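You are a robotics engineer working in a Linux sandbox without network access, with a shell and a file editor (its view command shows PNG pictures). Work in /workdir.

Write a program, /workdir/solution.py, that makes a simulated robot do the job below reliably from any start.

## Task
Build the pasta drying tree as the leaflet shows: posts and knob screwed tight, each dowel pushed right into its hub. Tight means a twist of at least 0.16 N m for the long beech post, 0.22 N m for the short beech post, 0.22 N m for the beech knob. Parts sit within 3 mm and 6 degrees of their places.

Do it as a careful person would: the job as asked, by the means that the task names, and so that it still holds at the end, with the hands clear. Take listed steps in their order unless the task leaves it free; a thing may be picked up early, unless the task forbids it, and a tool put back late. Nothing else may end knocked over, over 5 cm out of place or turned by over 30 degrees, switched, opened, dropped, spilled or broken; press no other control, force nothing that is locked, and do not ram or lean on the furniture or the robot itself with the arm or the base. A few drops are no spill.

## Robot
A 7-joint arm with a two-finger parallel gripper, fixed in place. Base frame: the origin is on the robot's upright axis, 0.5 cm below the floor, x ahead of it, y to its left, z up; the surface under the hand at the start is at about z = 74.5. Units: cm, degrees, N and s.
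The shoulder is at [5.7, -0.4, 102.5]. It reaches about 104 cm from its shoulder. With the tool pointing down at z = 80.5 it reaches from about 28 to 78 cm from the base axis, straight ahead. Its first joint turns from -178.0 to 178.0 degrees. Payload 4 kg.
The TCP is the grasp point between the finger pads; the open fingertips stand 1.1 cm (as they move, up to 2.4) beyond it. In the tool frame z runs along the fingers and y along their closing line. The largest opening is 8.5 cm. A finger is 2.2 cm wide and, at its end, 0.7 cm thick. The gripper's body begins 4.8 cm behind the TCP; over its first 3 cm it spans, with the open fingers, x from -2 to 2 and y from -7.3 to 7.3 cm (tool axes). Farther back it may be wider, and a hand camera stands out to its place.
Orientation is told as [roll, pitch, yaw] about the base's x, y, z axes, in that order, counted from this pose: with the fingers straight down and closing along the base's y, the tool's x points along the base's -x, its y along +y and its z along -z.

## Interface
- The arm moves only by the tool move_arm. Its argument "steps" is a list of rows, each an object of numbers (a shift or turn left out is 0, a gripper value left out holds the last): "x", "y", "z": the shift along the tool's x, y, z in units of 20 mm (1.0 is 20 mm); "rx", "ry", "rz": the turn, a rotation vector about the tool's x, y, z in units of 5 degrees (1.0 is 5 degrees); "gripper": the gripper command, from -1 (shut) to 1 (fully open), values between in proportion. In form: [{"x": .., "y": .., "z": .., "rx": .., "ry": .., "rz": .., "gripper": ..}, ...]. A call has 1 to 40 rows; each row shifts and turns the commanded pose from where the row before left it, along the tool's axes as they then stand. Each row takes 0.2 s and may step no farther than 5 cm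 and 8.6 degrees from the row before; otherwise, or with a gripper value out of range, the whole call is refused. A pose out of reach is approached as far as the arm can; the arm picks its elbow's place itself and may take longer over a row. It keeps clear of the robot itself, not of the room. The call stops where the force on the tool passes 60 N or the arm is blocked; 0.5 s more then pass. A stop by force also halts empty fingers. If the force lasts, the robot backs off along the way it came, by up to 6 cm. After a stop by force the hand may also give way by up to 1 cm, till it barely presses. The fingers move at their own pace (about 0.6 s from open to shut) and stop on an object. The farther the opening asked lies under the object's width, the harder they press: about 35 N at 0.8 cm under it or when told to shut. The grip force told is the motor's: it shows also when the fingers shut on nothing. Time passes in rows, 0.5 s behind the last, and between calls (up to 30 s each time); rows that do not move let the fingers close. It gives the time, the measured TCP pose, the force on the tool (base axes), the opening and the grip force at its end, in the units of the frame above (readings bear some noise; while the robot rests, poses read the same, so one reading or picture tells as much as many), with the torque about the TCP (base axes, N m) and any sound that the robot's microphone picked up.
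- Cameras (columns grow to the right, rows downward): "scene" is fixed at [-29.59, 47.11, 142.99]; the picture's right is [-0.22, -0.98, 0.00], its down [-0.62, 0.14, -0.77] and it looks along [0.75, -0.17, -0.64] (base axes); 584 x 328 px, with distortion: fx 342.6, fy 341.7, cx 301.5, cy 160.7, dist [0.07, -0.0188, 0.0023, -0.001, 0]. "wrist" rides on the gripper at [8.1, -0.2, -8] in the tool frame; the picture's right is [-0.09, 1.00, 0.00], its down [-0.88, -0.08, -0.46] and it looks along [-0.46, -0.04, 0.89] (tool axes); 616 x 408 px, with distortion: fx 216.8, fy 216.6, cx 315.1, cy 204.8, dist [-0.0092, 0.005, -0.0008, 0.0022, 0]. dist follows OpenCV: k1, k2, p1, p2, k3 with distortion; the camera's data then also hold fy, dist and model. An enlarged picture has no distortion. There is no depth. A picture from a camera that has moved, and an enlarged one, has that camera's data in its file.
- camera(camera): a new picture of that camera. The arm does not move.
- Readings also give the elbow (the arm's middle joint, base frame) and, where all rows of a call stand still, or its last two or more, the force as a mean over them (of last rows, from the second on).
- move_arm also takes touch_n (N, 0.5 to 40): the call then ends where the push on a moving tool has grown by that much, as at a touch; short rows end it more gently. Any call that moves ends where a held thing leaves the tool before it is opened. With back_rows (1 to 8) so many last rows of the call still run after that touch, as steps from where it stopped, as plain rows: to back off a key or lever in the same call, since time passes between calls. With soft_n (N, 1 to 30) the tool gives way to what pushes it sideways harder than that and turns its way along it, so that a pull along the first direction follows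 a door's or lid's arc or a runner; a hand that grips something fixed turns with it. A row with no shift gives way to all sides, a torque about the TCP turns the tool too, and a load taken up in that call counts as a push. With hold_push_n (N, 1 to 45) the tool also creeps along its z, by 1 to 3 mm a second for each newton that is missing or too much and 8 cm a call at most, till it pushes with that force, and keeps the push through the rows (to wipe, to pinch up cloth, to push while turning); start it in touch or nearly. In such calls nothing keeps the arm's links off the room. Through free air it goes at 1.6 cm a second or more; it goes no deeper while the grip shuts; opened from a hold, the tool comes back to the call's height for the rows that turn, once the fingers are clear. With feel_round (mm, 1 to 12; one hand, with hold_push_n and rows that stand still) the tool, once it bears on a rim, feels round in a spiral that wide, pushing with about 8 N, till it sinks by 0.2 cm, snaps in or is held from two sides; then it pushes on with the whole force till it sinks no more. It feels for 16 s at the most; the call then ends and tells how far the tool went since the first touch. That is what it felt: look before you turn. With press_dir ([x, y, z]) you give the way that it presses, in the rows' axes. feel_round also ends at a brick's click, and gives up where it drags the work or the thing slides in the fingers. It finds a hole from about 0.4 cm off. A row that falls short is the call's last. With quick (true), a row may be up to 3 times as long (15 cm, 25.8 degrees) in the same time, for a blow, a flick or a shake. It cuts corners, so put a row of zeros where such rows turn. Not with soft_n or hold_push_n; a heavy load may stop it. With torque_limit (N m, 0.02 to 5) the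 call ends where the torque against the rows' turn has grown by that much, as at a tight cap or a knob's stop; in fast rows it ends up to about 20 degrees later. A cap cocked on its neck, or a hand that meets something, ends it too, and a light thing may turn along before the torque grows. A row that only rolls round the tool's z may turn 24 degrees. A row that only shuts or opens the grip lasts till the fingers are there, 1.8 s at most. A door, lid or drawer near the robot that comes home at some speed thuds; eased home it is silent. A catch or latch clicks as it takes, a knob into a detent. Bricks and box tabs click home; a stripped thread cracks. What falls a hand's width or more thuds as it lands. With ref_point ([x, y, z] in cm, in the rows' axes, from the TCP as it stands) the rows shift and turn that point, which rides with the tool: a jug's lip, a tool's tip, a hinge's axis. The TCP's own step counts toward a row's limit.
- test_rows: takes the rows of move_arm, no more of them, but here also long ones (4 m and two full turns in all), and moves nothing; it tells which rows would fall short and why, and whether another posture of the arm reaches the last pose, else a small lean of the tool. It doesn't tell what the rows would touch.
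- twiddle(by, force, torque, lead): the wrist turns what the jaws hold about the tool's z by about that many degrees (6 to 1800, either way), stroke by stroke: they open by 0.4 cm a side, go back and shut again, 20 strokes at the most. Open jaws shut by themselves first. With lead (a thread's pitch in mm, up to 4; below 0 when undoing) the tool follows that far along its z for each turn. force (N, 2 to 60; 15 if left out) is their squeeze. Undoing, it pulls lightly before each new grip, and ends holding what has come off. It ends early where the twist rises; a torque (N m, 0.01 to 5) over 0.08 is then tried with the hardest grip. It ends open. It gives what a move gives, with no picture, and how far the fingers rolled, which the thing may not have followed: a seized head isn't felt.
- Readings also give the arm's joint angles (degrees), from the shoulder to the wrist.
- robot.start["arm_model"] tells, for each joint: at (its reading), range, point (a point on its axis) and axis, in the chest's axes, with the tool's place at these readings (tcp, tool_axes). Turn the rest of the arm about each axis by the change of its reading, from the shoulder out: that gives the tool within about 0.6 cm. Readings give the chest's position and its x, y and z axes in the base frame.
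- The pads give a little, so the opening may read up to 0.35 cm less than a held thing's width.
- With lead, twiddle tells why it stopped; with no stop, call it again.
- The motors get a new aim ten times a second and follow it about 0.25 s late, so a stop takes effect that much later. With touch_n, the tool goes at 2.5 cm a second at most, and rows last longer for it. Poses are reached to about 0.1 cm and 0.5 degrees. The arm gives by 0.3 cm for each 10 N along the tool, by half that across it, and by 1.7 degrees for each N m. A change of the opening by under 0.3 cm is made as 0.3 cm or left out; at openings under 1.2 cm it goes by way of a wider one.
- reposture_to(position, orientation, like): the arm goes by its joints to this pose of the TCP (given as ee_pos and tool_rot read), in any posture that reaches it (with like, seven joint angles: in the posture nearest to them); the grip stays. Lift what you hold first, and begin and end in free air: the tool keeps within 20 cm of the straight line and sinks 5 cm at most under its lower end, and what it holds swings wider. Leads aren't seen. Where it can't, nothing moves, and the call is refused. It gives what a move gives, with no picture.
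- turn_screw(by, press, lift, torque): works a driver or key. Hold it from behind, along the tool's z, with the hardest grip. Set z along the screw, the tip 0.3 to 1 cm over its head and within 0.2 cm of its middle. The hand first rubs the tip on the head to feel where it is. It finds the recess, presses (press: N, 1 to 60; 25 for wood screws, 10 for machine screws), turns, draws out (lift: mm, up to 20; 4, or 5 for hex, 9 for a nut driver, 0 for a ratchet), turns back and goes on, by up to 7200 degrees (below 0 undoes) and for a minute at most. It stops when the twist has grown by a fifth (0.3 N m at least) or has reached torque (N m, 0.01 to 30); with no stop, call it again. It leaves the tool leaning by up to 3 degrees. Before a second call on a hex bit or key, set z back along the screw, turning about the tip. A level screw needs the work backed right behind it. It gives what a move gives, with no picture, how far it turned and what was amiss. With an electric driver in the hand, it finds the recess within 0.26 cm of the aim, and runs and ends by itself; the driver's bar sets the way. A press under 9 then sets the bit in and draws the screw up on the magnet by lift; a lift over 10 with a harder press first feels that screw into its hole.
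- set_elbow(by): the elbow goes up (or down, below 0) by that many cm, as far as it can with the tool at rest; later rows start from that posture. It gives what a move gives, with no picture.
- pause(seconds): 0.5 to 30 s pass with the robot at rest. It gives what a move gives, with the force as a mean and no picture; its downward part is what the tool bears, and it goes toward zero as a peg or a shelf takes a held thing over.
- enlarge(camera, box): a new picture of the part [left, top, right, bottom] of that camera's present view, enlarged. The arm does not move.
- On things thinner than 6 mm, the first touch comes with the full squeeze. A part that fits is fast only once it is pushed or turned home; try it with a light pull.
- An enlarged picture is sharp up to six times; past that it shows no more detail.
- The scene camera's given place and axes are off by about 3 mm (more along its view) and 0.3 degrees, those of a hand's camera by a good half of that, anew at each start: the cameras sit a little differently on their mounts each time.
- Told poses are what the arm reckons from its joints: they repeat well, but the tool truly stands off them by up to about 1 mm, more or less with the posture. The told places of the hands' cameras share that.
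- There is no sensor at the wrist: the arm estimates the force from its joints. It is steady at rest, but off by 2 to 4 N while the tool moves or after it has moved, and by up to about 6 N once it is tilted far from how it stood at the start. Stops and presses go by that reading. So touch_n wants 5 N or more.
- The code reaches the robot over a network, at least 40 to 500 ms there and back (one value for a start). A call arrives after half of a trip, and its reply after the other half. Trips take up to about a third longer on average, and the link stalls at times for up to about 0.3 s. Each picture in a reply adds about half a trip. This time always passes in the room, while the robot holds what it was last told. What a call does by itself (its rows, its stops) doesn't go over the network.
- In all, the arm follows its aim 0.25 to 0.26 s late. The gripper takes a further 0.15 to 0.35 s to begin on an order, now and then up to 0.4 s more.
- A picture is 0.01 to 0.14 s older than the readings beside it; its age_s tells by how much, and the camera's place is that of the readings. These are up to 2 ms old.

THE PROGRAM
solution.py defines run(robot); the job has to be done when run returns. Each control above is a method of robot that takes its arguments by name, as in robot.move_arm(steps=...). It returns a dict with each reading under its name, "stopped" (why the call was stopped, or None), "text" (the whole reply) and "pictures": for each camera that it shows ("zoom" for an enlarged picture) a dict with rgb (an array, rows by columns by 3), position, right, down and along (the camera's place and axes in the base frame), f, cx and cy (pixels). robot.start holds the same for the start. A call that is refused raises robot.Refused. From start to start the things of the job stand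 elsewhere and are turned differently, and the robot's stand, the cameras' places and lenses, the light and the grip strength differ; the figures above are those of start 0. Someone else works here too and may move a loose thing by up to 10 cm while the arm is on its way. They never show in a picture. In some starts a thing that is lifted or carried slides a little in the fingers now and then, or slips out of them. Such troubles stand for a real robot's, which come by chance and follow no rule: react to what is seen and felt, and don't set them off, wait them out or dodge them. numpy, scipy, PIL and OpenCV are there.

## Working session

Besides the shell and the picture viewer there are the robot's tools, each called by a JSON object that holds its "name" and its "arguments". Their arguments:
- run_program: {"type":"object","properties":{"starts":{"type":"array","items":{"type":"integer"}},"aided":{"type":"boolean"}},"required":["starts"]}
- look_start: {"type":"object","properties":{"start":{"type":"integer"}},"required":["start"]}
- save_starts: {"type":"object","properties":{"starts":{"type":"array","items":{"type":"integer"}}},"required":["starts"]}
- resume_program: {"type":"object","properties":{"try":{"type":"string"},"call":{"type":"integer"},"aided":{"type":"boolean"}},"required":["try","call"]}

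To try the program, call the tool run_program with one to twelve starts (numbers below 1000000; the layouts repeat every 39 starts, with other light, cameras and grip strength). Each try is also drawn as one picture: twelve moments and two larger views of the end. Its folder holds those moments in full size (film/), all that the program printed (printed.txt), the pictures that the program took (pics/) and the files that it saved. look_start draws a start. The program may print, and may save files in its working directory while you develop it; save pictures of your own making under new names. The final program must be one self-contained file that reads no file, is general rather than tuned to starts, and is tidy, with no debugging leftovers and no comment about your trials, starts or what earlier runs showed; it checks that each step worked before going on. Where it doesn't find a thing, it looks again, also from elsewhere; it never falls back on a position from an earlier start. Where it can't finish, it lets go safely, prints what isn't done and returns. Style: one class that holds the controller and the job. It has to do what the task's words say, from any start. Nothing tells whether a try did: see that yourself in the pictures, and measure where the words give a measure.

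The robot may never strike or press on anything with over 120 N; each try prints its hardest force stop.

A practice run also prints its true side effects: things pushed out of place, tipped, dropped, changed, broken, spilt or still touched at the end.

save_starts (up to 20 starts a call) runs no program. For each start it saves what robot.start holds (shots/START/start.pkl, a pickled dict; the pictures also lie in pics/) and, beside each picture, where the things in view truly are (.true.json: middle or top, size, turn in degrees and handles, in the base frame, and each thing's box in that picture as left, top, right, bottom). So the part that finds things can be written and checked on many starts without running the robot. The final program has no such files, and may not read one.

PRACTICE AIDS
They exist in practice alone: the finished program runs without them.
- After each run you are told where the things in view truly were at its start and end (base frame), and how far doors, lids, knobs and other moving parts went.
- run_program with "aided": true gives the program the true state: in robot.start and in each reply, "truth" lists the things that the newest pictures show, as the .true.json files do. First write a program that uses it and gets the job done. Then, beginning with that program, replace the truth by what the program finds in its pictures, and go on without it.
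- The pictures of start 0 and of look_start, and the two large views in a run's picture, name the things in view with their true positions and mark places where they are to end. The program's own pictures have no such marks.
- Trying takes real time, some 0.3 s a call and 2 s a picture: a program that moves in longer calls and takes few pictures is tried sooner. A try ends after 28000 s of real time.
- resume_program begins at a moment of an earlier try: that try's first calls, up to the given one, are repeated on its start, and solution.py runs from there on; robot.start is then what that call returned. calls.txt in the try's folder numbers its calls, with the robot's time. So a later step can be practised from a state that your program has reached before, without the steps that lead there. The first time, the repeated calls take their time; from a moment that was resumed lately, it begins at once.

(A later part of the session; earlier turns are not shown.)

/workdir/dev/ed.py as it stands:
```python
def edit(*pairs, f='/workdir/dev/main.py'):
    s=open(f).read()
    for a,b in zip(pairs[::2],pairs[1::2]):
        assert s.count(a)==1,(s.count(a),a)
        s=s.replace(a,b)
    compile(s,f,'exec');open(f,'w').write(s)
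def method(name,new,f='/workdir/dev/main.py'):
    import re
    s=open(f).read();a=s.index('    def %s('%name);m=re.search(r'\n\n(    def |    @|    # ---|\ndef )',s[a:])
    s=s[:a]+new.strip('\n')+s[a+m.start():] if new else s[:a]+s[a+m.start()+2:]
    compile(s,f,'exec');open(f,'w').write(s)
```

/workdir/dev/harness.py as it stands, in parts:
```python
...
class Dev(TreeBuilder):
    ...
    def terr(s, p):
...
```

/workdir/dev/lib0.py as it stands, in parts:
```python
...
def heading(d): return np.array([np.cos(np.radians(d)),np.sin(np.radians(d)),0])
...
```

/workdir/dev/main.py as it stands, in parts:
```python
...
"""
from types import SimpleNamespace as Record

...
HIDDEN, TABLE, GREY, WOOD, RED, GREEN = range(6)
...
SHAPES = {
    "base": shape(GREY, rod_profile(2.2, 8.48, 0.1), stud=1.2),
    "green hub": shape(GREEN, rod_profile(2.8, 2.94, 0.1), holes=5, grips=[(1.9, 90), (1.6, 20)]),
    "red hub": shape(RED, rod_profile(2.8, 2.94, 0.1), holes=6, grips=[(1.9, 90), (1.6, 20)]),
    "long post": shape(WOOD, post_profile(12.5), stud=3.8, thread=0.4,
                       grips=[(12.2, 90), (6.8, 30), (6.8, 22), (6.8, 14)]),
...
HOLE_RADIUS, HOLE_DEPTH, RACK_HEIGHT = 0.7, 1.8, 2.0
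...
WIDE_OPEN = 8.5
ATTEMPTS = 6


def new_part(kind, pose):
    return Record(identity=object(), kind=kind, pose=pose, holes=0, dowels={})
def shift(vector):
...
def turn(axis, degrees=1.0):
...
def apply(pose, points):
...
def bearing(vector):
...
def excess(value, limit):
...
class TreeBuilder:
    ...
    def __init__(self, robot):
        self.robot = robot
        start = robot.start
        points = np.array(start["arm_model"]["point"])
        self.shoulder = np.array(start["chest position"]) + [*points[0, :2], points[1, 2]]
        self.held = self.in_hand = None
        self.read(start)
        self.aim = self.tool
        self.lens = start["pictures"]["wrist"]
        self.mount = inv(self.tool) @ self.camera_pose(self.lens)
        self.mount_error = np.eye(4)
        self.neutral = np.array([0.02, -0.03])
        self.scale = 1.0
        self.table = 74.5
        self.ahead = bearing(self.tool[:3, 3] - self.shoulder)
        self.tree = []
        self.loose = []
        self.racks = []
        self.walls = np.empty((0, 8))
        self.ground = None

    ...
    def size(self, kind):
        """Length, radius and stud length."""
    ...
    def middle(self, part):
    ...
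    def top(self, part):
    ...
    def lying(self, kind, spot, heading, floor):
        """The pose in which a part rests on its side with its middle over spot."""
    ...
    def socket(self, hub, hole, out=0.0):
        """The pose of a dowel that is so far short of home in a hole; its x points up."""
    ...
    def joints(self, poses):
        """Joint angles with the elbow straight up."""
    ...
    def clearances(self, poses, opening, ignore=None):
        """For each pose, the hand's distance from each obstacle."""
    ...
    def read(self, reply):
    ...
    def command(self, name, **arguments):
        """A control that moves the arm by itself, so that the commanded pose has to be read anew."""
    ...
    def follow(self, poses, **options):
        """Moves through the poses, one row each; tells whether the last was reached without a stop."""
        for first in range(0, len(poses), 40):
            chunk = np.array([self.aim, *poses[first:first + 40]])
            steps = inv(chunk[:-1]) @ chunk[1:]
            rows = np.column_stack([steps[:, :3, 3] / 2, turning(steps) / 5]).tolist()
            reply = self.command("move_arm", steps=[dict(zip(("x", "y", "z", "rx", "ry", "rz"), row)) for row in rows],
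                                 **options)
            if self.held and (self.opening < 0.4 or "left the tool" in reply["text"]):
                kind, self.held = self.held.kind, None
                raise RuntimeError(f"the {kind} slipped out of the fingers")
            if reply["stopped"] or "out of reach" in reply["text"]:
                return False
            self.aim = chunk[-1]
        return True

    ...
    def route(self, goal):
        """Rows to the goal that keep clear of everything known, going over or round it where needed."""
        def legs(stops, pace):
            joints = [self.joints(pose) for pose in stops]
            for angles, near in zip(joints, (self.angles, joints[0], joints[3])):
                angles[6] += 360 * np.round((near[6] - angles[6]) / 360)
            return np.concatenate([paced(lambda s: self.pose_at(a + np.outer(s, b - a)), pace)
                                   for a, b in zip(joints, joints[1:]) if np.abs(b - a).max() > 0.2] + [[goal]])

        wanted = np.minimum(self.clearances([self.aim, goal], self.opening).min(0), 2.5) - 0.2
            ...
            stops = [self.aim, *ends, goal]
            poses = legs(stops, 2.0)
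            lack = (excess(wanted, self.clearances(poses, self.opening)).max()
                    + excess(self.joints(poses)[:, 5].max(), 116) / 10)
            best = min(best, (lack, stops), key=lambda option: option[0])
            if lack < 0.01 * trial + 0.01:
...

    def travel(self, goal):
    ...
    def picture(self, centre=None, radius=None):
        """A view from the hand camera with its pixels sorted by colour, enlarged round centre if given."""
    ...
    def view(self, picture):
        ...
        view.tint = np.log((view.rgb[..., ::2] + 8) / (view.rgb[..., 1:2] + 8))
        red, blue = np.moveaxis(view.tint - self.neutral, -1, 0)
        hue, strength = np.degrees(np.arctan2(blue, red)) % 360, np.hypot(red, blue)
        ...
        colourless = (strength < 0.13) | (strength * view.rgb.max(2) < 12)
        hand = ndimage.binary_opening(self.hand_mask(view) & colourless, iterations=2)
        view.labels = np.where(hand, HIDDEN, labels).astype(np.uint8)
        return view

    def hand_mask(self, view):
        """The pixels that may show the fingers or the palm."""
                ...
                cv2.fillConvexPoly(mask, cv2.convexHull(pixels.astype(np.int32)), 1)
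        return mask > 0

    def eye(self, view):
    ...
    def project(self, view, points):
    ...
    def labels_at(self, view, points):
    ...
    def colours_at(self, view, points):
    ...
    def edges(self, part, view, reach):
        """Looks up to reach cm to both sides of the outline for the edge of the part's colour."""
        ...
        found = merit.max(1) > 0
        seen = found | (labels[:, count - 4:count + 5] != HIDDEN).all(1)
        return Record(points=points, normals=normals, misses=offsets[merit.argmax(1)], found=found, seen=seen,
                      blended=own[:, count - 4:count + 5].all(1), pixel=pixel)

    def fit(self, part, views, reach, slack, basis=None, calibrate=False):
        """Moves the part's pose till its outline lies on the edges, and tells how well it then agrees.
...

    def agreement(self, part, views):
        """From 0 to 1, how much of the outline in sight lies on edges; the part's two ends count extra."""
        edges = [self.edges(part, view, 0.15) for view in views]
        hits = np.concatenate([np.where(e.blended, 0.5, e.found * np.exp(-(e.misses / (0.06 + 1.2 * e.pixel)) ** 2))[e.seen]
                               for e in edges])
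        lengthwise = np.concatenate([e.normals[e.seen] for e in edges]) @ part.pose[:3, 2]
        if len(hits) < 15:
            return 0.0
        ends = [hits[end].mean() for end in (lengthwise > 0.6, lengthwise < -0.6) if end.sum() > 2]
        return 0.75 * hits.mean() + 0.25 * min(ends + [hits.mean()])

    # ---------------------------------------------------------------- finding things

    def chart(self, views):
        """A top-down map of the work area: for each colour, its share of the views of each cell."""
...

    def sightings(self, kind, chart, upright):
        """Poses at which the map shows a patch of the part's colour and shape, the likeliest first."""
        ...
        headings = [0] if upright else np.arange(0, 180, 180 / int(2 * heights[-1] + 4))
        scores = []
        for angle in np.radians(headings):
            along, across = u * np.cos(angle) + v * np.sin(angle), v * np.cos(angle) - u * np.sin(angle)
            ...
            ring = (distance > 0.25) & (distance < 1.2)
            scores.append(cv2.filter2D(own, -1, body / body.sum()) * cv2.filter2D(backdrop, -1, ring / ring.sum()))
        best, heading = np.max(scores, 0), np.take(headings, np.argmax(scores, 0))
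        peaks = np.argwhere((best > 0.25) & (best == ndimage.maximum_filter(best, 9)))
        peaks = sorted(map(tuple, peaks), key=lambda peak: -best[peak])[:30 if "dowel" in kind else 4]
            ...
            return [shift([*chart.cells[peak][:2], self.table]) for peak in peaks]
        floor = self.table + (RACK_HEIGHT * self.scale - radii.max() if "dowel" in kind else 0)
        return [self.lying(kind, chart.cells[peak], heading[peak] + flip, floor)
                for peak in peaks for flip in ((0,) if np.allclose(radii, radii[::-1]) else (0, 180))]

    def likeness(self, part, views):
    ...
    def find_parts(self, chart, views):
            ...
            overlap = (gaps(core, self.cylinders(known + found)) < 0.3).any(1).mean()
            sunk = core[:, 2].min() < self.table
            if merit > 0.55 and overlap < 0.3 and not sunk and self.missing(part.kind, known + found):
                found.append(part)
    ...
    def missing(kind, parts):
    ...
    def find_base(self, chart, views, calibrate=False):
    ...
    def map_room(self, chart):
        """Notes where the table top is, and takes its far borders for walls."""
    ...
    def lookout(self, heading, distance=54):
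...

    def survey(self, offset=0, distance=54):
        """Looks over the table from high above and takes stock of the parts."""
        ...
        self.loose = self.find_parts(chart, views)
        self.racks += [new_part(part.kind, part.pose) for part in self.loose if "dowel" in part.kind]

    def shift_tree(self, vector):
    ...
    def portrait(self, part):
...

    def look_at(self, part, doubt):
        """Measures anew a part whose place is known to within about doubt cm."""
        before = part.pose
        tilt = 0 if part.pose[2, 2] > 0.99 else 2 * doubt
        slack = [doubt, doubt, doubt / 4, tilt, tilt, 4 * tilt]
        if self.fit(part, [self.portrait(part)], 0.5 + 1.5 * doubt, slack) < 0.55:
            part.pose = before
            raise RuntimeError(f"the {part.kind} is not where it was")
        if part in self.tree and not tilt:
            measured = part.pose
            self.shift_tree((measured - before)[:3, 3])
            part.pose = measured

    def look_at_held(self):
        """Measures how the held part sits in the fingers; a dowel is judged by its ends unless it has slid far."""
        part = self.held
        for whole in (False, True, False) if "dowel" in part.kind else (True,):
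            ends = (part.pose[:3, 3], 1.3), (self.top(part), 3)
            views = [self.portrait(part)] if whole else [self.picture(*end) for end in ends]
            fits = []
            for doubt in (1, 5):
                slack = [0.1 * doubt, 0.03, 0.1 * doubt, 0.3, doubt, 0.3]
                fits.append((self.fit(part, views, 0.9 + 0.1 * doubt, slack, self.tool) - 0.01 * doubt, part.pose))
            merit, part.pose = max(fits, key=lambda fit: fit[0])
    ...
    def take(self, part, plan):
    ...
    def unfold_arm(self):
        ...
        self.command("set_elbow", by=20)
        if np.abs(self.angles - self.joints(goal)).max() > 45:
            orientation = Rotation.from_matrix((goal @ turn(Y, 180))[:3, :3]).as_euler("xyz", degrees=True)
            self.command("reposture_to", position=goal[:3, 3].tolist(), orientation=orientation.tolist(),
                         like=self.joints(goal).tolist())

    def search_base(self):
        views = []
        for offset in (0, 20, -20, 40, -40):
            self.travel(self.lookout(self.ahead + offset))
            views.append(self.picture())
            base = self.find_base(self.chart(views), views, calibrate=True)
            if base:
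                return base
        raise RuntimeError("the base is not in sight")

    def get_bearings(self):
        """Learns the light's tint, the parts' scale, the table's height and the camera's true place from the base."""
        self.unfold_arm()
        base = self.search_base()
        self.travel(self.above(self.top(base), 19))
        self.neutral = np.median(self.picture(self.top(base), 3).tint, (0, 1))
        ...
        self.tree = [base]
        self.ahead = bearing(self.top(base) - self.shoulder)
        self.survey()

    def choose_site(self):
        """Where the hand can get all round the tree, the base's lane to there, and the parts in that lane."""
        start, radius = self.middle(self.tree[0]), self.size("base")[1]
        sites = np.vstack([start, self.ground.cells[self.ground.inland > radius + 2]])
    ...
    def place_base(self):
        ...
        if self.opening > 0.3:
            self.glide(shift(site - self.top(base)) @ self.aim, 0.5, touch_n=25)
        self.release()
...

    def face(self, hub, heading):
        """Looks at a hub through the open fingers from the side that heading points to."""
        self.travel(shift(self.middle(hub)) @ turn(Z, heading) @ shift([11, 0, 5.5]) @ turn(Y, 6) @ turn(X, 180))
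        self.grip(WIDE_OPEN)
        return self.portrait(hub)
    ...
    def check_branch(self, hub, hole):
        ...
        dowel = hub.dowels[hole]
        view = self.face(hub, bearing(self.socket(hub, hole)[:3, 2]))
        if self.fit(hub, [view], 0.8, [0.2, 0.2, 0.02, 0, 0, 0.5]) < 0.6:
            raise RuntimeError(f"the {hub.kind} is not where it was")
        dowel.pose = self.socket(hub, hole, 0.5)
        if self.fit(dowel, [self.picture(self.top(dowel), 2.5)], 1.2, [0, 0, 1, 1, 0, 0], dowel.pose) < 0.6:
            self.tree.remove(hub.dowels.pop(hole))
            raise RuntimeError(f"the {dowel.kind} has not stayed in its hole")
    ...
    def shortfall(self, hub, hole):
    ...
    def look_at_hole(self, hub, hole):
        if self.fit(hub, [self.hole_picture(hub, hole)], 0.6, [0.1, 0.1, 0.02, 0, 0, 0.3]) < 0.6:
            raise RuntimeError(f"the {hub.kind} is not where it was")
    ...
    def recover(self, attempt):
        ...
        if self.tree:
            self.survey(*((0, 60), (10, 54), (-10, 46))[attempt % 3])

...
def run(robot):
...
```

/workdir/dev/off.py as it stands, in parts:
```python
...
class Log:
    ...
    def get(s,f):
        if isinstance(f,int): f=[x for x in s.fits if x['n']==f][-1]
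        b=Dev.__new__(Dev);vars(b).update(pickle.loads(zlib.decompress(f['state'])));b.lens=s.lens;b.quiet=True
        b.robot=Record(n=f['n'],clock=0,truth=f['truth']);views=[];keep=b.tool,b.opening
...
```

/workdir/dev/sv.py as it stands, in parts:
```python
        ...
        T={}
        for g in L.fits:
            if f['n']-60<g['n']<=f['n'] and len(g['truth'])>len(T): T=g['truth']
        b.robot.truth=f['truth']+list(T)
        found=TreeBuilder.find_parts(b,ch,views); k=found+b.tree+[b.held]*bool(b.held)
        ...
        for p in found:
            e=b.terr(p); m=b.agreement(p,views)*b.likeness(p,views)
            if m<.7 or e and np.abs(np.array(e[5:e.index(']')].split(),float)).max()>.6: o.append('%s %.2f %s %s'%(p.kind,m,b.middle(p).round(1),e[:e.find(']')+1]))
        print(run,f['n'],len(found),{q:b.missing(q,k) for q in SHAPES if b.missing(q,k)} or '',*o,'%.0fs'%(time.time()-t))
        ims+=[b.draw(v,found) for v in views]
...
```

View /workdir/view/a.png

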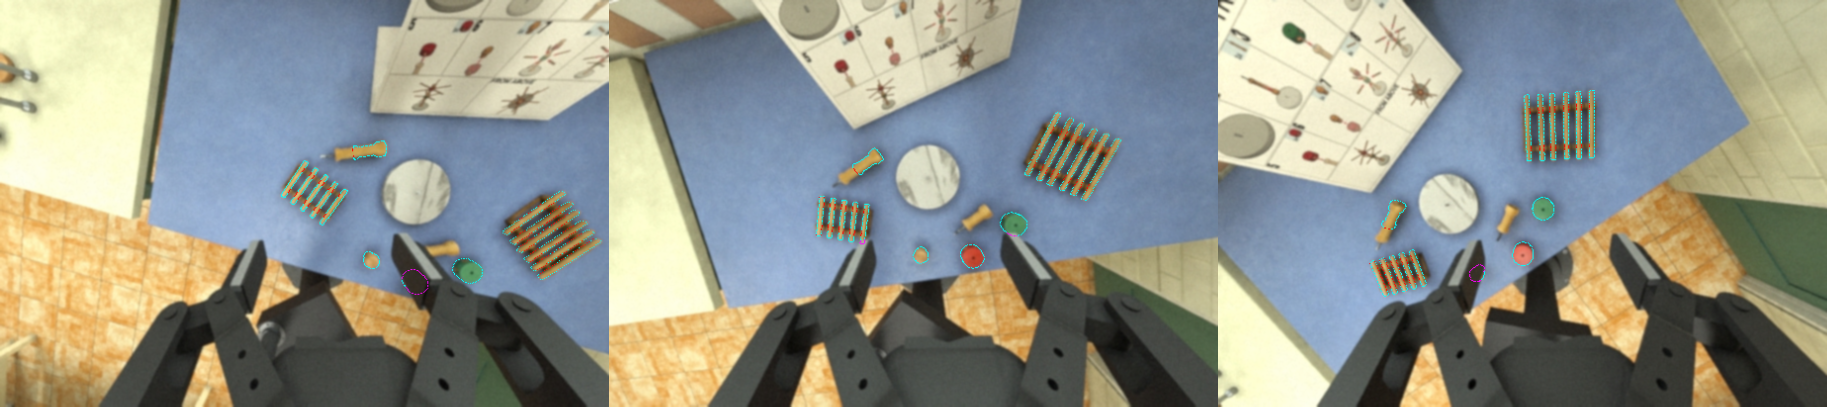

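```bash
cd /workdir/dev && cat > p2.py <<'E'
from ed import *
edit('''ATTEMPTS = 6
''','''ATTEMPTS = 6
OUTLOOKS = ((0, 54), (10, 60), (-10, 46))
CASTS = np.array([(0, 0), (9, 5), (-9, -5), (9, -5), (-9, 5), (0, 10), (0, -10)]) / 100 + (0.01, -0.02)
''','self.neutral = np.array([0.02, -0.03])','self.neutral = CASTS[0]')
edit('''        red, blue = np.moveaxis(view.tint''','''        view.hand = self.hand_mask(view)
        self.sort_colours(view)
        return view

    def sort_colours(self, view):
        red, blue = np.moveaxis(view.tint''','''self.hand_mask(view) & colourless, iterations=2)
        view.labels = np.where(hand, HIDDEN, labels).astype(np.uint8)
        return view
''','''view.hand & colourless, iterations=2)
        view.labels = np.where(hand, HIDDEN, labels).astype(np.uint8)
''','        return mask > 0\n','        return mask\n')
method('search_base','''    def search_base(self):
        """Looks round for the base, trying the likely tints of the light."""
        views = []
        for offset in (0, 20, -20, 40, -40):
            self.travel(self.lookout(self.ahead + offset))
            views.append(self.picture())
            for cast in CASTS:
                self.neutral = cast
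                for view in views:
                    self.sort_colours(view)
                base = self.find_base(self.chart(views), views, calibrate=True)
                if base:
                    return base
        raise RuntimeError("the base is not in sight")
''')
edit('''        if np.abs(self.angles - self.joints(goal)).max() > 45:
            orientation = Rotation.from_matrix((goal @ turn(Y, 180))[:3, :3]).as_euler("xyz", degrees=True)
            self.command("reposture_to", position=goal[:3, 3].tolist(), orientation=orientation.tolist(),
                         like=self.joints(goal).tolist())
''','''        if np.abs(self.angles - self.joints(goal)).max() > 60:
            orientation = Rotation.from_matrix((goal @ turn(Y, 180))[:3, :3]).as_euler("xyz", degrees=True)
            with suppress(self.robot.Refused):
                self.command("reposture_to", position=goal[:3, 3].tolist(), orientation=orientation.tolist(),
                             like=self.joints(goal).tolist())
''','from types import','from contextlib import suppress\nfrom types import')
edit('''        seen = found | (labels[:, count - 4:count + 5] != HIDDEN).all(1)
''','''        covered = cv2.remap(view.hand, self.project(view, probes), None, cv2.INTER_NEAREST, borderValue=1)
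        seen = found | ~covered[:, count - 4:count + 5].any(1)
''')
method('agreement','''    def agreement(self, part, views):
        """From 0 to 1, how much of the outline in sight lies on edges; the part's two ends count extra."""
        benefit = 0.5 if part is self.held or part in self.tree else 0.15
        hits, lengthwise = [], []
        for view in views:
            edge = self.edges(part, view, 0.15)
            closeness = edge.found * np.exp(-(edge.misses / (0.06 + 1.2 * edge.pixel)) ** 2)
            hits = np.r_[hits, np.where(edge.blended, benefit, closeness)[edge.seen]]
            lengthwise = np.r_[lengthwise, edge.normals[edge.seen] @ part.pose[:3, 2]]
        if len(hits) < 15:
            return 0.0
        ends = [hits[end].mean() for end in (lengthwise > 0.6, lengthwise < -0.6) if end.sum() > 2]
        return 0.75 * hits.mean() + 0.25 * min(ends + [hits.mean()])
''')
edit('''        floor = self.table + (RACK_HEIGHT * self.scale - radii.max() if "dowel" in kind else 0)
        return [self.lying(kind, chart.cells[peak], heading[peak] + flip, floor)
                for peak in peaks for flip in ((0,) if np.allclose(radii, radii[::-1]) else (0, 180))]
''','''        floors = (0, RACK_HEIGHT * self.scale - radii.max()) if "dowel" in kind else (0,)
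        flips = (0, 180) if SHAPES[kind].thread else (0,)
        return [self.lying(kind, chart.cells[peak], heading[peak] + flip, self.table + floor)
                for peak in peaks for flip in flips for floor in floors]
''')
edit('''            sunk = core[:, 2].min() < self.table
            if merit > 0.55 and overlap < 0.3 and not sunk and''','''            cell = norm(self.ground.cells - self.middle(part), axis=1).argmin()
            on_table = core[:, 2].min() > self.table and self.ground.inland[cell] > 0.5
            if merit > 0.5 and overlap < 0.3 and on_table and''')
edit('''                angles[6] += 360 * np.round((near[6] - angles[6]) / 360)
''','''                angles[6] += 360 * np.round((near[6] - angles[6]) / 360)
            for angles in joints[1:3]:
                angles[5] = min(angles[5], 110)
''','''            poses = legs(stops, 2.0)
            lack = (excess(wanted, self.clearances(poses, self.opening)).max()
                    + excess(self.joints(poses)[:, 5].max(), 116) / 10)
''','''            lack = excess(wanted, self.clearances(legs(stops, 2.0), self.opening)).max()
''')
edit('''            if self.held and (self.opening < 0.4 or "left the tool" in reply["text"]):''','''            lost = self.opening < 0.4 or ("left the tool" in reply["text"] and self.held not in self.tree)
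            if self.held and lost:''')
edit('''            fits = []
            for doubt in (1, 5):''','''            if not whole and (views[1].labels == WOOD).mean() > 0.25:
                del views[1]
            fits = []
            for doubt in (1, 5):''','- 0.01 * doubt, part.pose))','- 0.02 * doubt, part.pose))')
edit('0.5, touch_n=25)','0.5, touch_n=35)')
edit('''        self.ahead = bearing(self.top(base) - self.shoulder)
        self.survey()
''','''        self.ahead = bearing(self.top(base) - self.shoulder)
        for outlook in OUTLOOKS:
            self.survey(*outlook)
            if not any(self.missing(kind, self.tree + self.loose) for kind in SHAPES):
                break
''','self.survey(*((0, 60), (10, 54), (-10, 46))[attempt % 3])','self.survey(*OUTLOOKS[(attempt - 1) % 3])','def survey(self, offset=0, distance=54):','def survey(self, offset, distance):')
edit('''    def face(self, hub, heading):
        """Looks at a hub through the open fingers from the side that heading points to."""
        self.travel(shift(self.middle(hub)) @ turn(Z, heading) @ shift([11, 0, 5.5]) @ turn(Y, 6) @ turn(X, 180))
''','''    def face(self, hub, heading, distance=11):
        """Looks at a hub through the open fingers from the side that heading points to."""
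        self.travel(shift(self.middle(hub)) @ turn(Z, heading) @ shift([distance, 0, 5.5]) @ turn(Y, 6) @ turn(X, 180))
''')
edit('''        view = self.face(hub, bearing(self.socket(hub, hole)[:3, 2]))
        if self.fit(hub, [view], 0.8, [0.2, 0.2, 0.02, 0, 0, 0.5]) < 0.6:
            raise RuntimeError(f"the {hub.kind} is not where it was")
        dowel.pose = self.socket(hub, hole, 0.5)
        if self.fit(dowel, [self.picture(self.top(dowel), 2.5)], 1.2, [0, 0, 1, 1, 0, 0], dowel.pose) < 0.6:
''','''        expected = excess(self.shortfall(hub, hole), 0)
        # From this distance the dowel's end shows against the base, not against the floor.
        view = self.face(hub, bearing(dowel.pose[:3, 2]), max(11, 0.85 * self.size(dowel.kind)[0]))
        if self.fit(hub, [view], 0.8, [0.2, 0.2, 0.02, 0, 0, 0.5]) < 0.45:
            raise RuntimeError(f"the {hub.kind} is not where it was")
        dowel.pose = self.socket(hub, hole, expected)
        if self.fit(dowel, [self.picture(self.top(dowel), 2.5)], 1.2, [0, 0, 1, 1, 0, 0], dowel.pose) < 0.45:
''','[0.1, 0.1, 0.02, 0, 0, 0.3]) < 0.6:','[0.1, 0.1, 0.02, 0, 0, 0.3]) < 0.45:')
E
python p2.py; (python sv.py 026_start{7,12,1,18,2} > /tmp/a.txt &  python sv.py 026_start{23,30} 025_start12 025_start3:562 025_start1:367; wait; cat /tmp/a.txt) 2>&1 | sed 's/  */ /g; s/^02._start//'
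```

```text
23 30 16 short dowel 0.71 [58.7 20.5 75.6] ERR [-0.15 0.6 -1.11] 10s
23 193 10 long dowel 0.71 [ 43.7 -57.8 75.8] ERR [ 0.02 -0.6 -0.93] short dowel 0.67 [55.6 11.6 76.8] ERR [-0.11 0.17 0.1 ] 9s
23 206 11 long dowel 0.74 [ 43.9 -57.7 75.5] ERR [ 0.23 -0.48 -1.16] 9s
23 412 5 5s
23 429 6 5s
23 482 4 5s
23 499 5 long dowel 0.92 [38.8 39.2 76.8] ERR [ 0.08 -1.41 1.41] 5s
23 635 1 long dowel 0.87 [53.8 15.5 75.5] ERR [ 10.54 -14.62 0.09] 6s
23 671 1 long dowel 0.92 [53.8 15.5 75.5] ERR [ 15.14 -25.14 0.1 ] 5s
23 680 1 6s
23 695 1 6s
23 710 1 long dowel 0.89 [53.8 15.4 75.5] ERR [ 15.11 -25.22 0.1 ] 5s
23 726 1 6s
30 28 16 long dowel 0.68 [63.4 17.1 73.8] ERR [ 0.05 -0.03 -1.08] short dowel 0.67 [30.1 64.1 75. ] ERR [-0.13 0.13 0.14] 11s
30 495 4 long dowel 0.83 [30.5 71.3 73.7] ERR [-12.89 26.98 -24.03] long dowel 0.78 [24.7 68.5 73.7] ERR [-18.68 24.19 -24. ] 4s
30 543 5 5s
30 684 1 long dowel 0.86 [24.7 68.5 73.7] ERR [ 6.94 15.88 0.09] 6s
30 715 0 0s
12 29 16 long dowel 0.70 [77.9 4.3 75.4] ERR [ 0.21 -0.05 0.08] long dowel 0.68 [75.2 17.3 75.4] ERR [0.23 0. 0.07] 12s
12 47 16 short post 0.79 [49. 14.4 75.2] ERR [ 3.87 -1.19 0.15] short dowel 0.70 [30.6 43.7 75.3] ERR [ 0.06 -0.12 0.04] long dowel 0.65 [78. 4.3 75.4] ERR [ 0.29 -0.06 0.06] long dowel 0.65 [75.3 17.3 75.4] ERR [ 0.29 -0.04 0.06] 12s
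12 109 14 long dowel 0.65 [78. 4.3 75.4] ERR [ 0.32 -0.08 0.06] long dowel 0.63 [75.3 17.2 75.4] ERR [ 0.34 -0.07 0.06] 12s
12 326 7 {'short dowel': 1} long dowel 0.62 [78. 4.3 75.4] ERR [ 0.27 -0.08 0.05] long dowel 0.60 [79. 0.4 74. ] ERR [ 0.62 -0.76 -1.32] short dowel 0.55 [77.7 17.8 75.4] ERR [ 23.83 -11.32 -14.25] 10s
12 336 8 short dowel 0.72 [26. 52.8 74.7] ERR [-0.17 0.19 -0.62] 10s
12 371 8 long dowel 0.69 [78. 4.4 75.4] ERR [ 0.28 -0.04 0.08] long dowel 0.68 [75.2 17.3 75.4] ERR [ 0.18 -0.01 0.08] 10s
12 394 8 long dowel 0.79 [30.8 51.2 74. ] ERR [-44.24 33.9 -1.32] short dowel 0.78 [31.8 49.5 75.3] ERR [ 5.55 -3.14 0.01] long dowel 0.69 [76.6 10.9 75.4] ERR [ 0.31 -0.02 0.07] long dowel 0.68 [77.3 7.4 75.4] ERR [ 0.33 -0.15 0.07] long dowel 0.68 [24.5 48.1 74. ] ERR [-50.54 30.77 -1.34] 10s
3 562 2 8s
1 367 7 long dowel 0.73 [ 8. 69.1 77. ] ERR [-51.32 33.28 0.03] 11s
7 34 16 9s
12 29 16 long dowel 0.66 [75.2 17.3 75.4] ERR [0.25 0. 0.1 ] 11s
12 49 16 short dowel 0.69 [30.5 43.6 75.4] ERR [ 0.03 -0.16 0.06] long dowel 0.63 [78. 4.3 75.4] ERR [ 0.29 -0.1 0.07] long dowel 0.63 [75.3 17.3 75.4] ERR [ 0.29 -0.05 0.07] 11s
12 571 1 long dowel 0.90 [30.8 51.2 74. ] ERR [-18.31 15.16 -25.91] 6s
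1 29 16 short dowel 0.66 [ 4.6 73.1 77.3] ERR [-0.17 0.04 0.34] short dowel 0.58 [14.5 72.6 77.2] ERR [-0.18 0.05 0.18] 12s
1 60 16 short dowel 0.70 [11.3 72.6 77.2] ERR [-0.14 -0.05 0.24] short dowel 0.67 [58. 36.4 75.6] ERR [ 43.35 -36.09 -1.42] 11s
1 186 12 short dowel 0.69 [58.1 36.5 75.6] ERR [ 43.36 -36.04 -1.42] short dowel 0.74 [ 1.4 73.2 77.6] ERR [-0.09 -0.11 0.62] 9s
1 526 4 long dowel 0.80 [ 7.7 69.4 75.6] ERR [-29.89 22.62 -26.69] long dowel 0.77 [ 7.9 76.6 75.6] ERR [-29.65 29.82 -26.69] 6s
18 28 16 12s
18 134 13 long dowel 0.74 [81.6 20.9 75.6] ERR [ 0.8 -0.31 -1.42] 11s
18 355 7 long dowel 0.73 [81.6 20.8 75.6] ERR [ 0.82 -0.38 -1.42] 11s
2 42 16 long dowel 0.70 [78.9 7.4 76.9] ERR [0.11 0.09 0.06] long dowel 0.68 [75.9 15.9 76.9] ERR [0. 0.21 0.09] 11s
2 123 14 long dowel 0.70 [77.9 10.2 76.9] ERR [0.08 0.1 0.06] long dowel 0.69 [76.9 13. 76.9] ERR [0.13 0.07 0.06] long dowel 0.66 [79.8 4.6 76.9] ERR [0.05 0.07 0.05] long dowel 0.63 [75.9 15.8 76.9] ERR [0.02 0.15 0.06] long dowel 0.63 [78.8 7.4 76.9] ERR [0.03 0.05 0.06] 11s
2 140 14 short dowel 0.71 [23.1 61.1 75.6] ERR [-0.54 0.85 -1.22] 11s
2 167 14 long dowel 0.69 [79.8 4.6 76.9] ERR [0.02 0.1 0.06] long dowel 0.67 [75.8 15.9 76.9] ERR [-0.05 0.19 0.09] 10s
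2 194 14 long dowel 0.68 [77.9 10.2 76.9] ERR [0.08 0.09 0.06] long dowel 0.67 [76.9 13. 76.9] ERR [0.12 0.1 0.06] long dowel 0.65 [75.9 15.8 76.9] ERR [-0.01 0.14 0.07] long dowel 0.64 [79.8 4.6 76.9] ERR [0.04 0.07 0.06] long dowel 0.60 [78.8 7.4 76.9] ERR [0.04 0.07 0.06] short post 0.66 [27.7 58.6 76.1] ERR [-22.71 -6.39 -0.32] 11s
2 201 14 short dowel 0.73 [23.1 61.2 75.6] ERR [-0.52 0.89 -1.22] short post 0.58 [37.2 45.4 80. ] ERR [-13.74 -17.89 5.2 ] 11s
```

```bash
cd /workdir/dev && cat > t9.py <<'E'
from off import *
for a in sys.argv[1:]:
    run,*ns=a.split(':'); L=Log(run)
    for f in L.fits:
        if f['kind']!='survey' or (ns and str(f['n']) not in ns): continue
        b,_,views,f=L.get(f); ch=b.chart(views); b.map_room(ch)
        T=[t for g in L.fits if abs(g['n']-f['n'])<130 for t in g['truth']]
        good,bad=[],[]
        for kind in ('short dowel','long dowel'):
            C=np.array([t['centre'] for t in T if t['name']==kind]+[[0,0,0]])
            A=[t for t in T if 'dowel' in t['name'] or 'post' in t['name']]
            for pose in b.sightings(kind,ch,False):
                p=new_part(kind,pose); m=b.fit(p,views,.9,[.5,.5,.05,0,0,5])
                if m<.55: continue
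                line=apply(p.pose,np.outer(np.linspace(.1,.9,40)*b.size(kind)[0],Z))[None]
                ring=b.middle(p)+9*np.array([[np.cos(q),np.sin(q),0] for q in np.arange(0,6.28,.1)])[None]
                r=[];ev=[]
                for v in views:
                    s=b.colours_at(v,line).sum(2)[b.labels_at(v,line)!=HIDDEN]; t=b.colours_at(v,ring).sum(2)[b.labels_at(v,ring)==TABLE]
                    if len(s)>20 and len(t)>10: r.append(np.median(s)/np.median(t)); ev.append(np.percentile(s,15)/np.percentile(s,85))
                if not r: continue
                (good if norm(C-b.middle(p),axis=1).min()<.5 else bad).append((np.median(r),max(ev),m,b.middle(p)[2]-b.table))
        g=np.array(good).reshape(-1,4)
        print(run[9:],f['n'],'TRUE',len(g),*(['%.2f-%.2f ev>%.2f m>%.2f'%(g[:,0].min(),g[:,0].max(),g[:,1].min(),g[:,2].min())] if len(g) else []),'FALSE',*['%d/%d/%d%s'%(x[0]*100,x[1]*100,x[2]*100,'tr'[int(x[3]>1.2)]) for x in sorted(bad,key=lambda x:-x[2])[:7]])
E
(python t9.py 026_start12:29:571 026_start1:60:526 026_start18:355 026_start2:140 025_start12:394 > /tmp/a.txt &  python t9.py 026_start23:30:499:671 026_start30:28:684 025_start3:562 025_start1:367 026_start7; wait; cat /tmp/a.txt)
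```

```text
23 30 TRUE 11 1.09-1.24 ev>0.91 m>0.68 FALSE 105/85/100r 114/89/100t 103/86/100r 111/85/98t 113/88/98r 103/86/98t 103/86/97r
23 499 TRUE 5 0.86-1.20 ev>0.86 m>0.82 FALSE 110/89/99t 87/95/98t 112/93/97t 89/96/97r 91/97/94r 57/74/93t 82/75/92r
23 671 TRUE 0 FALSE 101/87/100t 102/86/99r 97/85/99t 102/84/99t 97/85/98r 107/92/98r 99/83/98r
30 28 TRUE 14 1.14-1.46 ev>0.90 m>0.67 FALSE 104/93/75t 129/96/73r 132/95/73r 125/95/71r 122/97/70r 118/95/69r 121/96/68r
30 684 TRUE 1 1.03-1.03 ev>0.96 m>0.86 FALSE 75/77/90t 76/83/89t 79/86/84t 75/81/84r 68/75/83t 35/93/82r 75/73/82r
3 562 TRUE 2 1.41-1.58 ev>0.95 m>0.85 FALSE 79/43/93r 80/42/91t 71/73/84r 74/86/82t 137/93/81t 136/94/80r 69/78/80t
1 367 TRUE 7 1.38-1.79 ev>0.88 m>0.69 FALSE 82/81/74t 83/84/74r 75/79/72t 79/84/71r 76/79/71r 153/94/71r 80/78/71r
7 34 TRUE 11 0.94-1.08 ev>0.90 m>0.74 FALSE 86/87/100r 85/90/99r 86/91/99r 86/90/99t 89/91/99r 87/90/99t 86/86/99r
12 29 TRUE 13 0.95-1.16 ev>0.92 m>0.66 FALSE 100/91/73r 96/90/72t 95/88/71r 96/88/68t 74/91/67t 92/88/66r 96/90/66r
12 571 TRUE 1 1.06-1.06 ev>0.95 m>0.83 FALSE 68/87/90t 69/86/89t 97/86/84t 76/88/83r 97/86/82r 77/88/82t 70/90/79t
1 60 TRUE 11 1.38-1.78 ev>0.91 m>0.65 FALSE 155/95/72r 81/83/70t 123/94/68r 148/95/68r 150/94/68r 129/96/64r 130/94/64t
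1 526 TRUE 4 1.44-1.75 ev>0.92 m>0.73 FALSE 82/83/82t 104/78/81t 80/85/79r 77/87/77t 75/83/75r 82/82/75r 82/82/73r
18 355 TRUE 7 1.12-1.90 ev>0.88 m>0.72 FALSE 63/76/81t 65/85/80r 68/84/80t 66/78/79r 67/85/78r 61/74/78r 65/82/76t
2 140 TRUE 11 1.03-1.28 ev>0.85 m>0.63 FALSE 115/92/82t 109/94/81r 110/93/80r 117/92/80t 108/93/79r 108/95/78r 105/92/76t
12 394 TRUE 8 0.95-1.16 ev>0.88 m>0.64 FALSE 101/94/96r 90/92/82t 93/87/82t 71/83/82t 91/89/79r 71/88/78t 73/85/77r
```

```bash
cd /workdir/dev && cat > p3.py <<'E'
from ed import *
edit('''        covered = cv2.remap(view.hand, self.project(view, probes), None, cv2.INTER_NEAREST, borderValue=1)
        seen = found | ~covered[:, count - 4:count + 5].any(1)
        return Record(points=points, normals=normals, misses=offsets[merit.argmax(1)], found=found, seen=seen,
                      blended=own[:, count - 4:count + 5].all(1), pixel=pixel)
''','''        near = np.s_[:, count - 4:count + 5]
        by_hand = cv2.remap(view.hand, self.project(view, probes[near]), None, cv2.INTER_NEAREST).any(1)
        return Record(points=points, normals=normals, misses=offsets[merit.argmax(1)], pixel=pixel, found=found,
                      seen=found | (labels[near] != HIDDEN).all(1), unclear=own[near].all(1) | (by_hand & ~found))
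''','edge.blended','edge.unclear')
edit('''        scores = []
        for angle''','''        fills, surrounds = [], []
        for angle''','''            scores.append(cv2.filter2D(own, -1, body / body.sum()) * cv2.filter2D(backdrop, -1, ring / ring.sum()))
        best, heading = np.max(scores, 0), np.take(headings, np.argmax(scores, 0))
''','''            fills.append(cv2.filter2D(own, -1, body / body.sum()))
            surrounds.append(cv2.filter2D(backdrop, -1, ring / ring.sum()))
        scores = np.multiply(fills, surrounds)
        best, way = scores.max(0), scores.argmax(0)
''','''        floors = (0, RACK_HEIGHT * self.scale - radii.max()) if "dowel" in kind else (0,)
        flips = (0, 180) if SHAPES[kind].thread else (0,)
        return [self.lying(kind, chart.cells[peak], heading[peak] + flip, self.table + floor)
                for peak in peaks for flip in flips for floor in floors]
''','''        poses = []
        for peak in peaks:
            on_rack = "dowel" in kind and surrounds[way[peak]][peak] < 0.88
            floor = self.table + on_rack * (RACK_HEIGHT * self.scale - radii.max())
            poses += [self.lying(kind, chart.cells[peak], headings[way[peak]] + flip, floor)
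                      for flip in ((0, 180) if SHAPES[kind].thread else (0,))]
        return poses
''')
method('likeness','''    def finish(self, dowel, views):
        """How light a dowel is beside the table, and how evenly so along its length."""
        line = apply(dowel.pose, np.outer(np.linspace(0.1, 0.9, 40) * self.size(dowel.kind)[0], Z))[None]
        ring = self.middle(dowel) + apply(turn(Z, np.arange(0, 360, 6)), 7 * X)[None]
        looks = []
        for view in views:
            wood = self.colours_at(view, line).sum(2)[self.labels_at(view, line) != HIDDEN]
            table = self.colours_at(view, ring).sum(2)[self.labels_at(view, ring) == TABLE]
            if len(wood) > 20 and len(table) > 3:
                looks.append((np.median(wood) / np.median(table), np.percentile(wood, 15) / np.percentile(wood, 85)))
        lightness, evenness = np.transpose(looks or [(self.dowel_lightness, 1)])
        return np.median(lightness), evenness.max()

    def likeness(self, part, views):
        """From 0 to 1, whether a post has its stud where it should, and a dowel is not a rack's dark, notched rail."""
        length, _, stud = self.size(part.kind)
        if stud:
            line = apply(part.pose, np.outer(np.linspace(0.4, 0.9, 8) * stud + length, Z))[None]
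            return 1 - 0.25 * np.mean([self.labels_at(view, line) == TABLE for view in views])
        if "dowel" in part.kind:
            lightness, evenness = self.finish(part, views)
            return (np.interp(lightness / self.dowel_lightness, [0.4, 0.9], [0.5, 1])
                    * np.interp(evenness, [0.65, 0.92], [0.5, 1]))
        return 1.0
'''.replace('7 * X','9 * X'))
edit('''        self.scale = 1.0
''','''        self.dowel_lightness = 1.0
        self.scale = 1.0
''','''        self.racks += [new_part(part.kind, part.pose) for part in self.loose if "dowel" in part.kind]
''','''        dowels = [new_part(part.kind, part.pose) for part in self.loose if "dowel" in part.kind]
        self.racks += dowels
        if len(dowels) > 8:
            self.dowel_lightness = np.median([self.finish(dowel, views)[0] for dowel in dowels])
''')
method('look_at','''    def look_at(self, part, doubt):
        """Measures anew a part whose place is known to within about doubt cm."""
        before, views = part.pose, [self.portrait(part)]
        tilt = 0 if part.pose[2, 2] > 0.99 else 2 * doubt
        fits = []
        for nudge in 3 * doubt * np.array([0 * Z, -Z, X, -X, Y, -Y] if tilt else [0 * Z]):
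            part.pose = shift(nudge) @ before
            merit = self.fit(part, views, 0.5 + 1.5 * doubt, [doubt, doubt, doubt / 4, tilt, tilt, 4 * tilt])
            fits.append((merit - 0.05 * nudge.any(), part.pose))
            if merit > 0.85:
                break
        (merit, measured), part.pose = max(fits, key=lambda fit: fit[0]), before
        if merit < 0.5:
            raise RuntimeError(f"the {part.kind} is not where it was")
        if part in self.tree and not tilt:
            self.shift_tree((measured - before)[:3, 3])
        part.pose = measured
''')
s=open('off.py').read().replace("b.lens=s.lens;","b.lens=s.lens;vars(b).setdefault('dowel_lightness',getattr(s,'dl',1.));");open('off.py','w').write(s)
s=open('sv.py').read().replace("        o=[]\n","        o=[];D=[p for p in found if 'dowel' in p.kind]\n        if len(D)>8: L.dl=np.median([b.finish(p,views)[0] for p in D])\n").replace("m<.7","m<.6").replace("""T={}
        for g in L.fits:
            if f['n']-60<g['n']<=f['n'] and len(g['truth'])>len(T): T=g['truth']""","T=[t for g in L.fits if abs(g['n']-f['n'])<130 for t in g['truth']]").replace("print(run,","(o or any(b.missing(q,k) for q in SHAPES)) and print(run,");open('sv.py','w').write(s)
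E
python p3.py; cat > t10.py <<'E'
# replay look_at calls
from off import *
for run in sys.argv[1:]:
    L=Log(run);o='';done=set();M=[]
    for f in L.fits:
        if 'args' in f and f['args'][2] is None and abs(f['args'][1][2]*4-f['args'][1][0])<1e-6 and f['n'] not in done:
            done.add(f['n']);b,p,views,f=L.get(f);b.portrait=lambda p:views[0]
            try: b.look_at(p,f['args'][1][0]); m=b.agreement(p,views)
            except RuntimeError: m=0
            e=b.terr(p);M.append(m)
            if m<.66 or e and np.abs(np.array(e[5:e.index(']')].split(),float)).max()>.3: o+=' %d %s %.2f %s;'%(f['n'],p.kind,m,e[4:e.find(']')+1])
    print(run[9:],'%.2f'%np.median(M),o)
E
(python sv.py 026_start{7,12,1,18,2} > /tmp/a.txt &  python sv.py 026_start{23,30} 025_start12 025_start3:31:562 025_start1:29:367; python t10.py 026_start{7,12,1,18,2,23,30}; wait; cat /tmp/a.txt) 2>&1 | sed 's/  */ /g; s/^02._start//'
```

```text
23 193 10 short dowel 0.59 [55.6 11.6 76.8] ERR [-0.11 0.17 0.1 ] long dowel 0.54 [ 36.6 -44.1 76.8] ERR [-0.09 0.04 0.12] 5s
23 499 5 long dowel 0.80 [38.8 39.2 76.8] ERR [ 0.08 -1.41 1.41] 3s
23 635 0 {'long dowel': 1} 3s
23 671 0 {'long dowel': 1} 3s
23 680 1 long dowel 0.80 [38.9 39.3 76.8] ERR [ 0.15 -1.26 1.41] 3s
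23 695 1 long dowel 0.82 [39.2 39.2 76.8] ERR [ 0.5 -1.36 1.41] 3s
23 726 1 long dowel 0.78 [38.9 39.3 76.8] ERR [ 0.17 -1.28 1.41] 3s
12 47 16 short post 0.79 [49. 14.4 75.2] ERR [ 3.87 -1.19 0.15] 8s
12 326 6 {'long dowel': 1, 'short dowel': 1} short dowel 0.55 [77.7 17.8 75.4] ERR [14.73 14.78 1.45] 5s
7 0.87 196 short dowel 0.64 [-0.01 -0.02 0.07]; 229 short dowel 0.65 [-0.03 -0.07 -0.05]; 330 short dowel 0.66 [-0.07 -0. -0.04]; 359 short dowel 0.59 [-0.04 -0.04 -0.04]; 363 short dowel 0.61 [-0.05 -0.04 -0.04]; 571 long dowel 0.64 [-0.11 -0.01 -0.05];
12 0.87 42 long post 0.00 [ 6.32 -28.71 8.66]; 212 short dowel 0.58 [-0.02 -0.02 0.03]; 216 short dowel 0.55 [-0.03 -0.02 0.03]; 257 short dowel 0.64 [ 0.01 -0.01 0.04]; 290 short dowel 0.64 [-0.06 0.01 0.04]; 327 short dowel 0.65 [0.03 0.04 0.04]; 359 short dowel 0.58 [0.03 0.01 0.03]; 363 short dowel 0.55 [0.02 0.01 0.03]; 403 long dowel 0.63 [0.1 0.01 0.06];
1 0.83 179 knob 0.00 ; 228 short dowel 0.58 [ 0.02 -0.2 0.26]; 232 short dowel 0.54 [ 0.04 -0.21 0.25]; 267 short dowel 0.62 [ 0.05 -0.23 0.29]; 308 short dowel 0.62 [ 0.05 -0.21 0.29]; 343 short dowel 0.70 [-0.03 -0.31 0.33]; 347 short dowel 0.64 [ 0.02 -0.16 0.1 ]; 388 short dowel 0.62 [ 0.01 -0.12 0.07]; 496 long dowel 0.74 [-0.46 -0.39 0.28]; 500 long dowel 0.73 [-0.45 -0.4 0.27]; 531 long dowel 0.74 [-0.53 -0.44 0.16]; 535 long dowel 0.74 [-0.51 -0.43 0.16]; 664 long dowel 0.64 [-0.09 -0.08 0.08]; 668 long dowel 0.64 [-0.08 -0.09 0.08];
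18 0.85 194 short dowel 0.60 [-0.07 -0.01 0.08]; 198 short dowel 0.55 [-0.07 -0.03 0.09]; 231 short dowel 0.62 [-0.01 -0.01 0.07]; 272 short dowel 0.64 [-0.01 -0.03 0.07]; 311 short dowel 0.64 [-0.08 -0.03 0.09]; 348 short dowel 0.61 [-0.04 -0.07 0.05]; 357 short dowel 0.62 [-0.05 -0.04 0.07]; 361 short dowel 0.60 [-0.04 -0.08 0.07]; 402 long dowel 0.65 [-0.02 0.08 0.04]; 406 long dowel 0.61 [-0.03 0.08 0.04];
2 0.94 160 short post 0.00 [ -4.74 -23.43 20.29]; 187 short post 0.00 [ 7.96 12.67 94.3 ]; 203 short post 0.00 [ 7.96 12.67 93.93];
23 0.82 179 short dowel 0.59 [-0.13 0.11 0.1 ]; 183 short dowel 0.55 [-0.12 0.08 0.1 ]; 353 short dowel 0.59 [-0.14 0.05 0.09]; 357 short dowel 0.56 [-0.16 0.1 0.09]; 572 long dowel 0.65 [0.11 0.15 0.1 ]; 606 long dowel 0.99 [0.17 0.16 0.5 ]; 610 long dowel 0.89 [-0.34 -0.1 0.52]; 640 long dowel 0.83 [-0.06 0.01 0.43]; 644 long dowel 0.77 [-0.09 0.02 0.43]; 663 long dowel 0.00 [-13.69 -29.5 1.41]; 673 long dowel 0.00 [-13.74 -29.91 1.41]; 683 long dowel 0.67 [-0.55 -0.8 0.21]; 687 long dowel 0.69 [-0.71 -0.96 1.04]; 698 long dowel 0.65 [-0.59 -0.8 0.21]; 702 long dowel 0.69 [-0.67 -0.95 1.04]; 712 long dowel 0.00 [-15.49 13.11 -22.89]; 716 long dowel 0.00 [-16.29 13.14 -22.87]; 729 long dowel 0.67 [-0.6 -0.83 0.21]; 733 long dowel 0.68 [-0.69 -0.99 1.04];
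30 0.91 217 short dowel 0.60 [ 0.08 -0.02 0.09]; 326 short dowel 0.65 [-0.14 0. 0.12]; 378 short dowel 0.59 [-0.1 0.01 0.09]; 382 short dowel 0.64 [-0.13 -0.03 0.08]; 646 long dowel 0.65 [0.01 0.02 0.03]; 650 long dowel 0.64 [0.03 0.03 0.03]; 721 long dowel 0.77 [-0.03 0.09 0.48]; 725 long dowel 0.76 [-0. 0.11 0.48];
1 29 16 short dowel 0.58 [14.5 72.6 77.2] ERR [-0.18 0.05 0.18] 8s
1 186 12 short dowel 0.74 [ 1.4 73.2 77.6] ERR [-0.1 -0.12 0.62] 6s
2 123 14 long dowel 0.55 [78.8 7.4 76.9] ERR [0.03 0.05 0.06] 7s
2 140 14 short dowel 0.57 [26.3 49.2 76.9] ERR [-0.06 0.18 0.08] 6s
2 194 14 long dowel 0.58 [76.9 13. 76.9] ERR [0.12 0.1 0.06] short post 0.63 [27.7 58.6 76.1] ERR [-18.51 -0.69 -0.32] long dowel 0.53 [78.8 7.4 76.9] ERR [0.04 0.07 0.06] 6s
2 201 13 {'short post': 1} 7s
```

```bash
cd /workdir/dev && python - <<'E'
from ed import *
method('agreement','''    def agreement(self, part, views):
        """From 0 to 1, how much of the outline in sight lies on edges; the part's two ends count extra."""
        rows = []
        for view in views:
            edge = self.edges(part, view, 0.15)
            closeness = (edge.found & ~edge.unclear) * np.exp(-(edge.misses / (0.06 + 1.2 * edge.pixel)) ** 2)
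            rows.append(np.array([closeness, edge.unclear, edge.normals @ part.pose[:3, 2]])[:, edge.seen])
        sure, unclear, lengthwise = np.hstack(rows)
        if len(sure) < 15:
            return 0.0
        hits = sure + unclear / 2
        at_ends = hits if part is self.held or part in self.tree else sure
        ends = [at_ends[end].mean() for end in (lengthwise > 0.6, lengthwise < -0.6) if end.sum() > 2]
        return 0.75 * hits.mean() + 0.25 * min(ends + [hits.mean()])
''')
E
cat > t11.py <<'E'
import off,sys
from off import *
src=open('main.py').read();a=src.index('    def sightings');e=src.index('    def finish')
import textwrap
exec(textwrap.dedent(src[a:e]).replace('on_rack = "dowel"','REC.append((chart.cells[peak],surrounds[way[peak]][peak],fills[way[peak]][peak]))\n        on_rack = "dowel"'))
for a in ['026_start23:30:499:635:680:695','026_start30:684:543','025_start12:394','026_start12:571','026_start18:355','025_start3:562','025_start1:367']:
    run,*ns=a.split(':');L=Log(run)
    for n in ns:
        f=[f for f in L.fits if f['n']==int(n) and f['kind']=='survey'][0];b,_,views,f=L.get(f);ch=b.chart(views)
        T=[t for g in L.fits if abs(g['n']-f['n'])<230 for t in g['truth']];o=[]
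        for kind in ('short dowel','long dowel'):
            REC=[];sightings(b,kind,ch,False);C=np.array([t['centre'] for t in T if t['name']==kind]+[[0,0,0]])
            for c,s,fl in REC:
                d=norm((C-c)[:,:2],axis=1);k=d.argmin();h=C[k,2]-b.table
                if (d[k]<2 and h<1.2 or d[k]<.5 and h<3) and fl>.8: o.append('%s%d'%('Tr'[int(h>1.2)],s*100))
        print(run,n,*sorted(o,key=lambda x:-int(x[1:]))[:6])
E
python t11.py
```

```text
026_start23 30 r70 r69 r68 r67 r67 r64
026_start23 499 T84 T79 r74 r73 r71
026_start23 635
026_start23 680 T81
026_start23 695
026_start30 684
026_start30 543 T85 r75 r70 r68 r66
025_start12 394 r71 r67 r65 r64 r60 r56
026_start12 571 r74
026_start18 355 r74 r70 r68 r67 r65 r65
025_start3 562 r67 r62
025_start1 367 r70 r66 r65 r64 r63 r61
```

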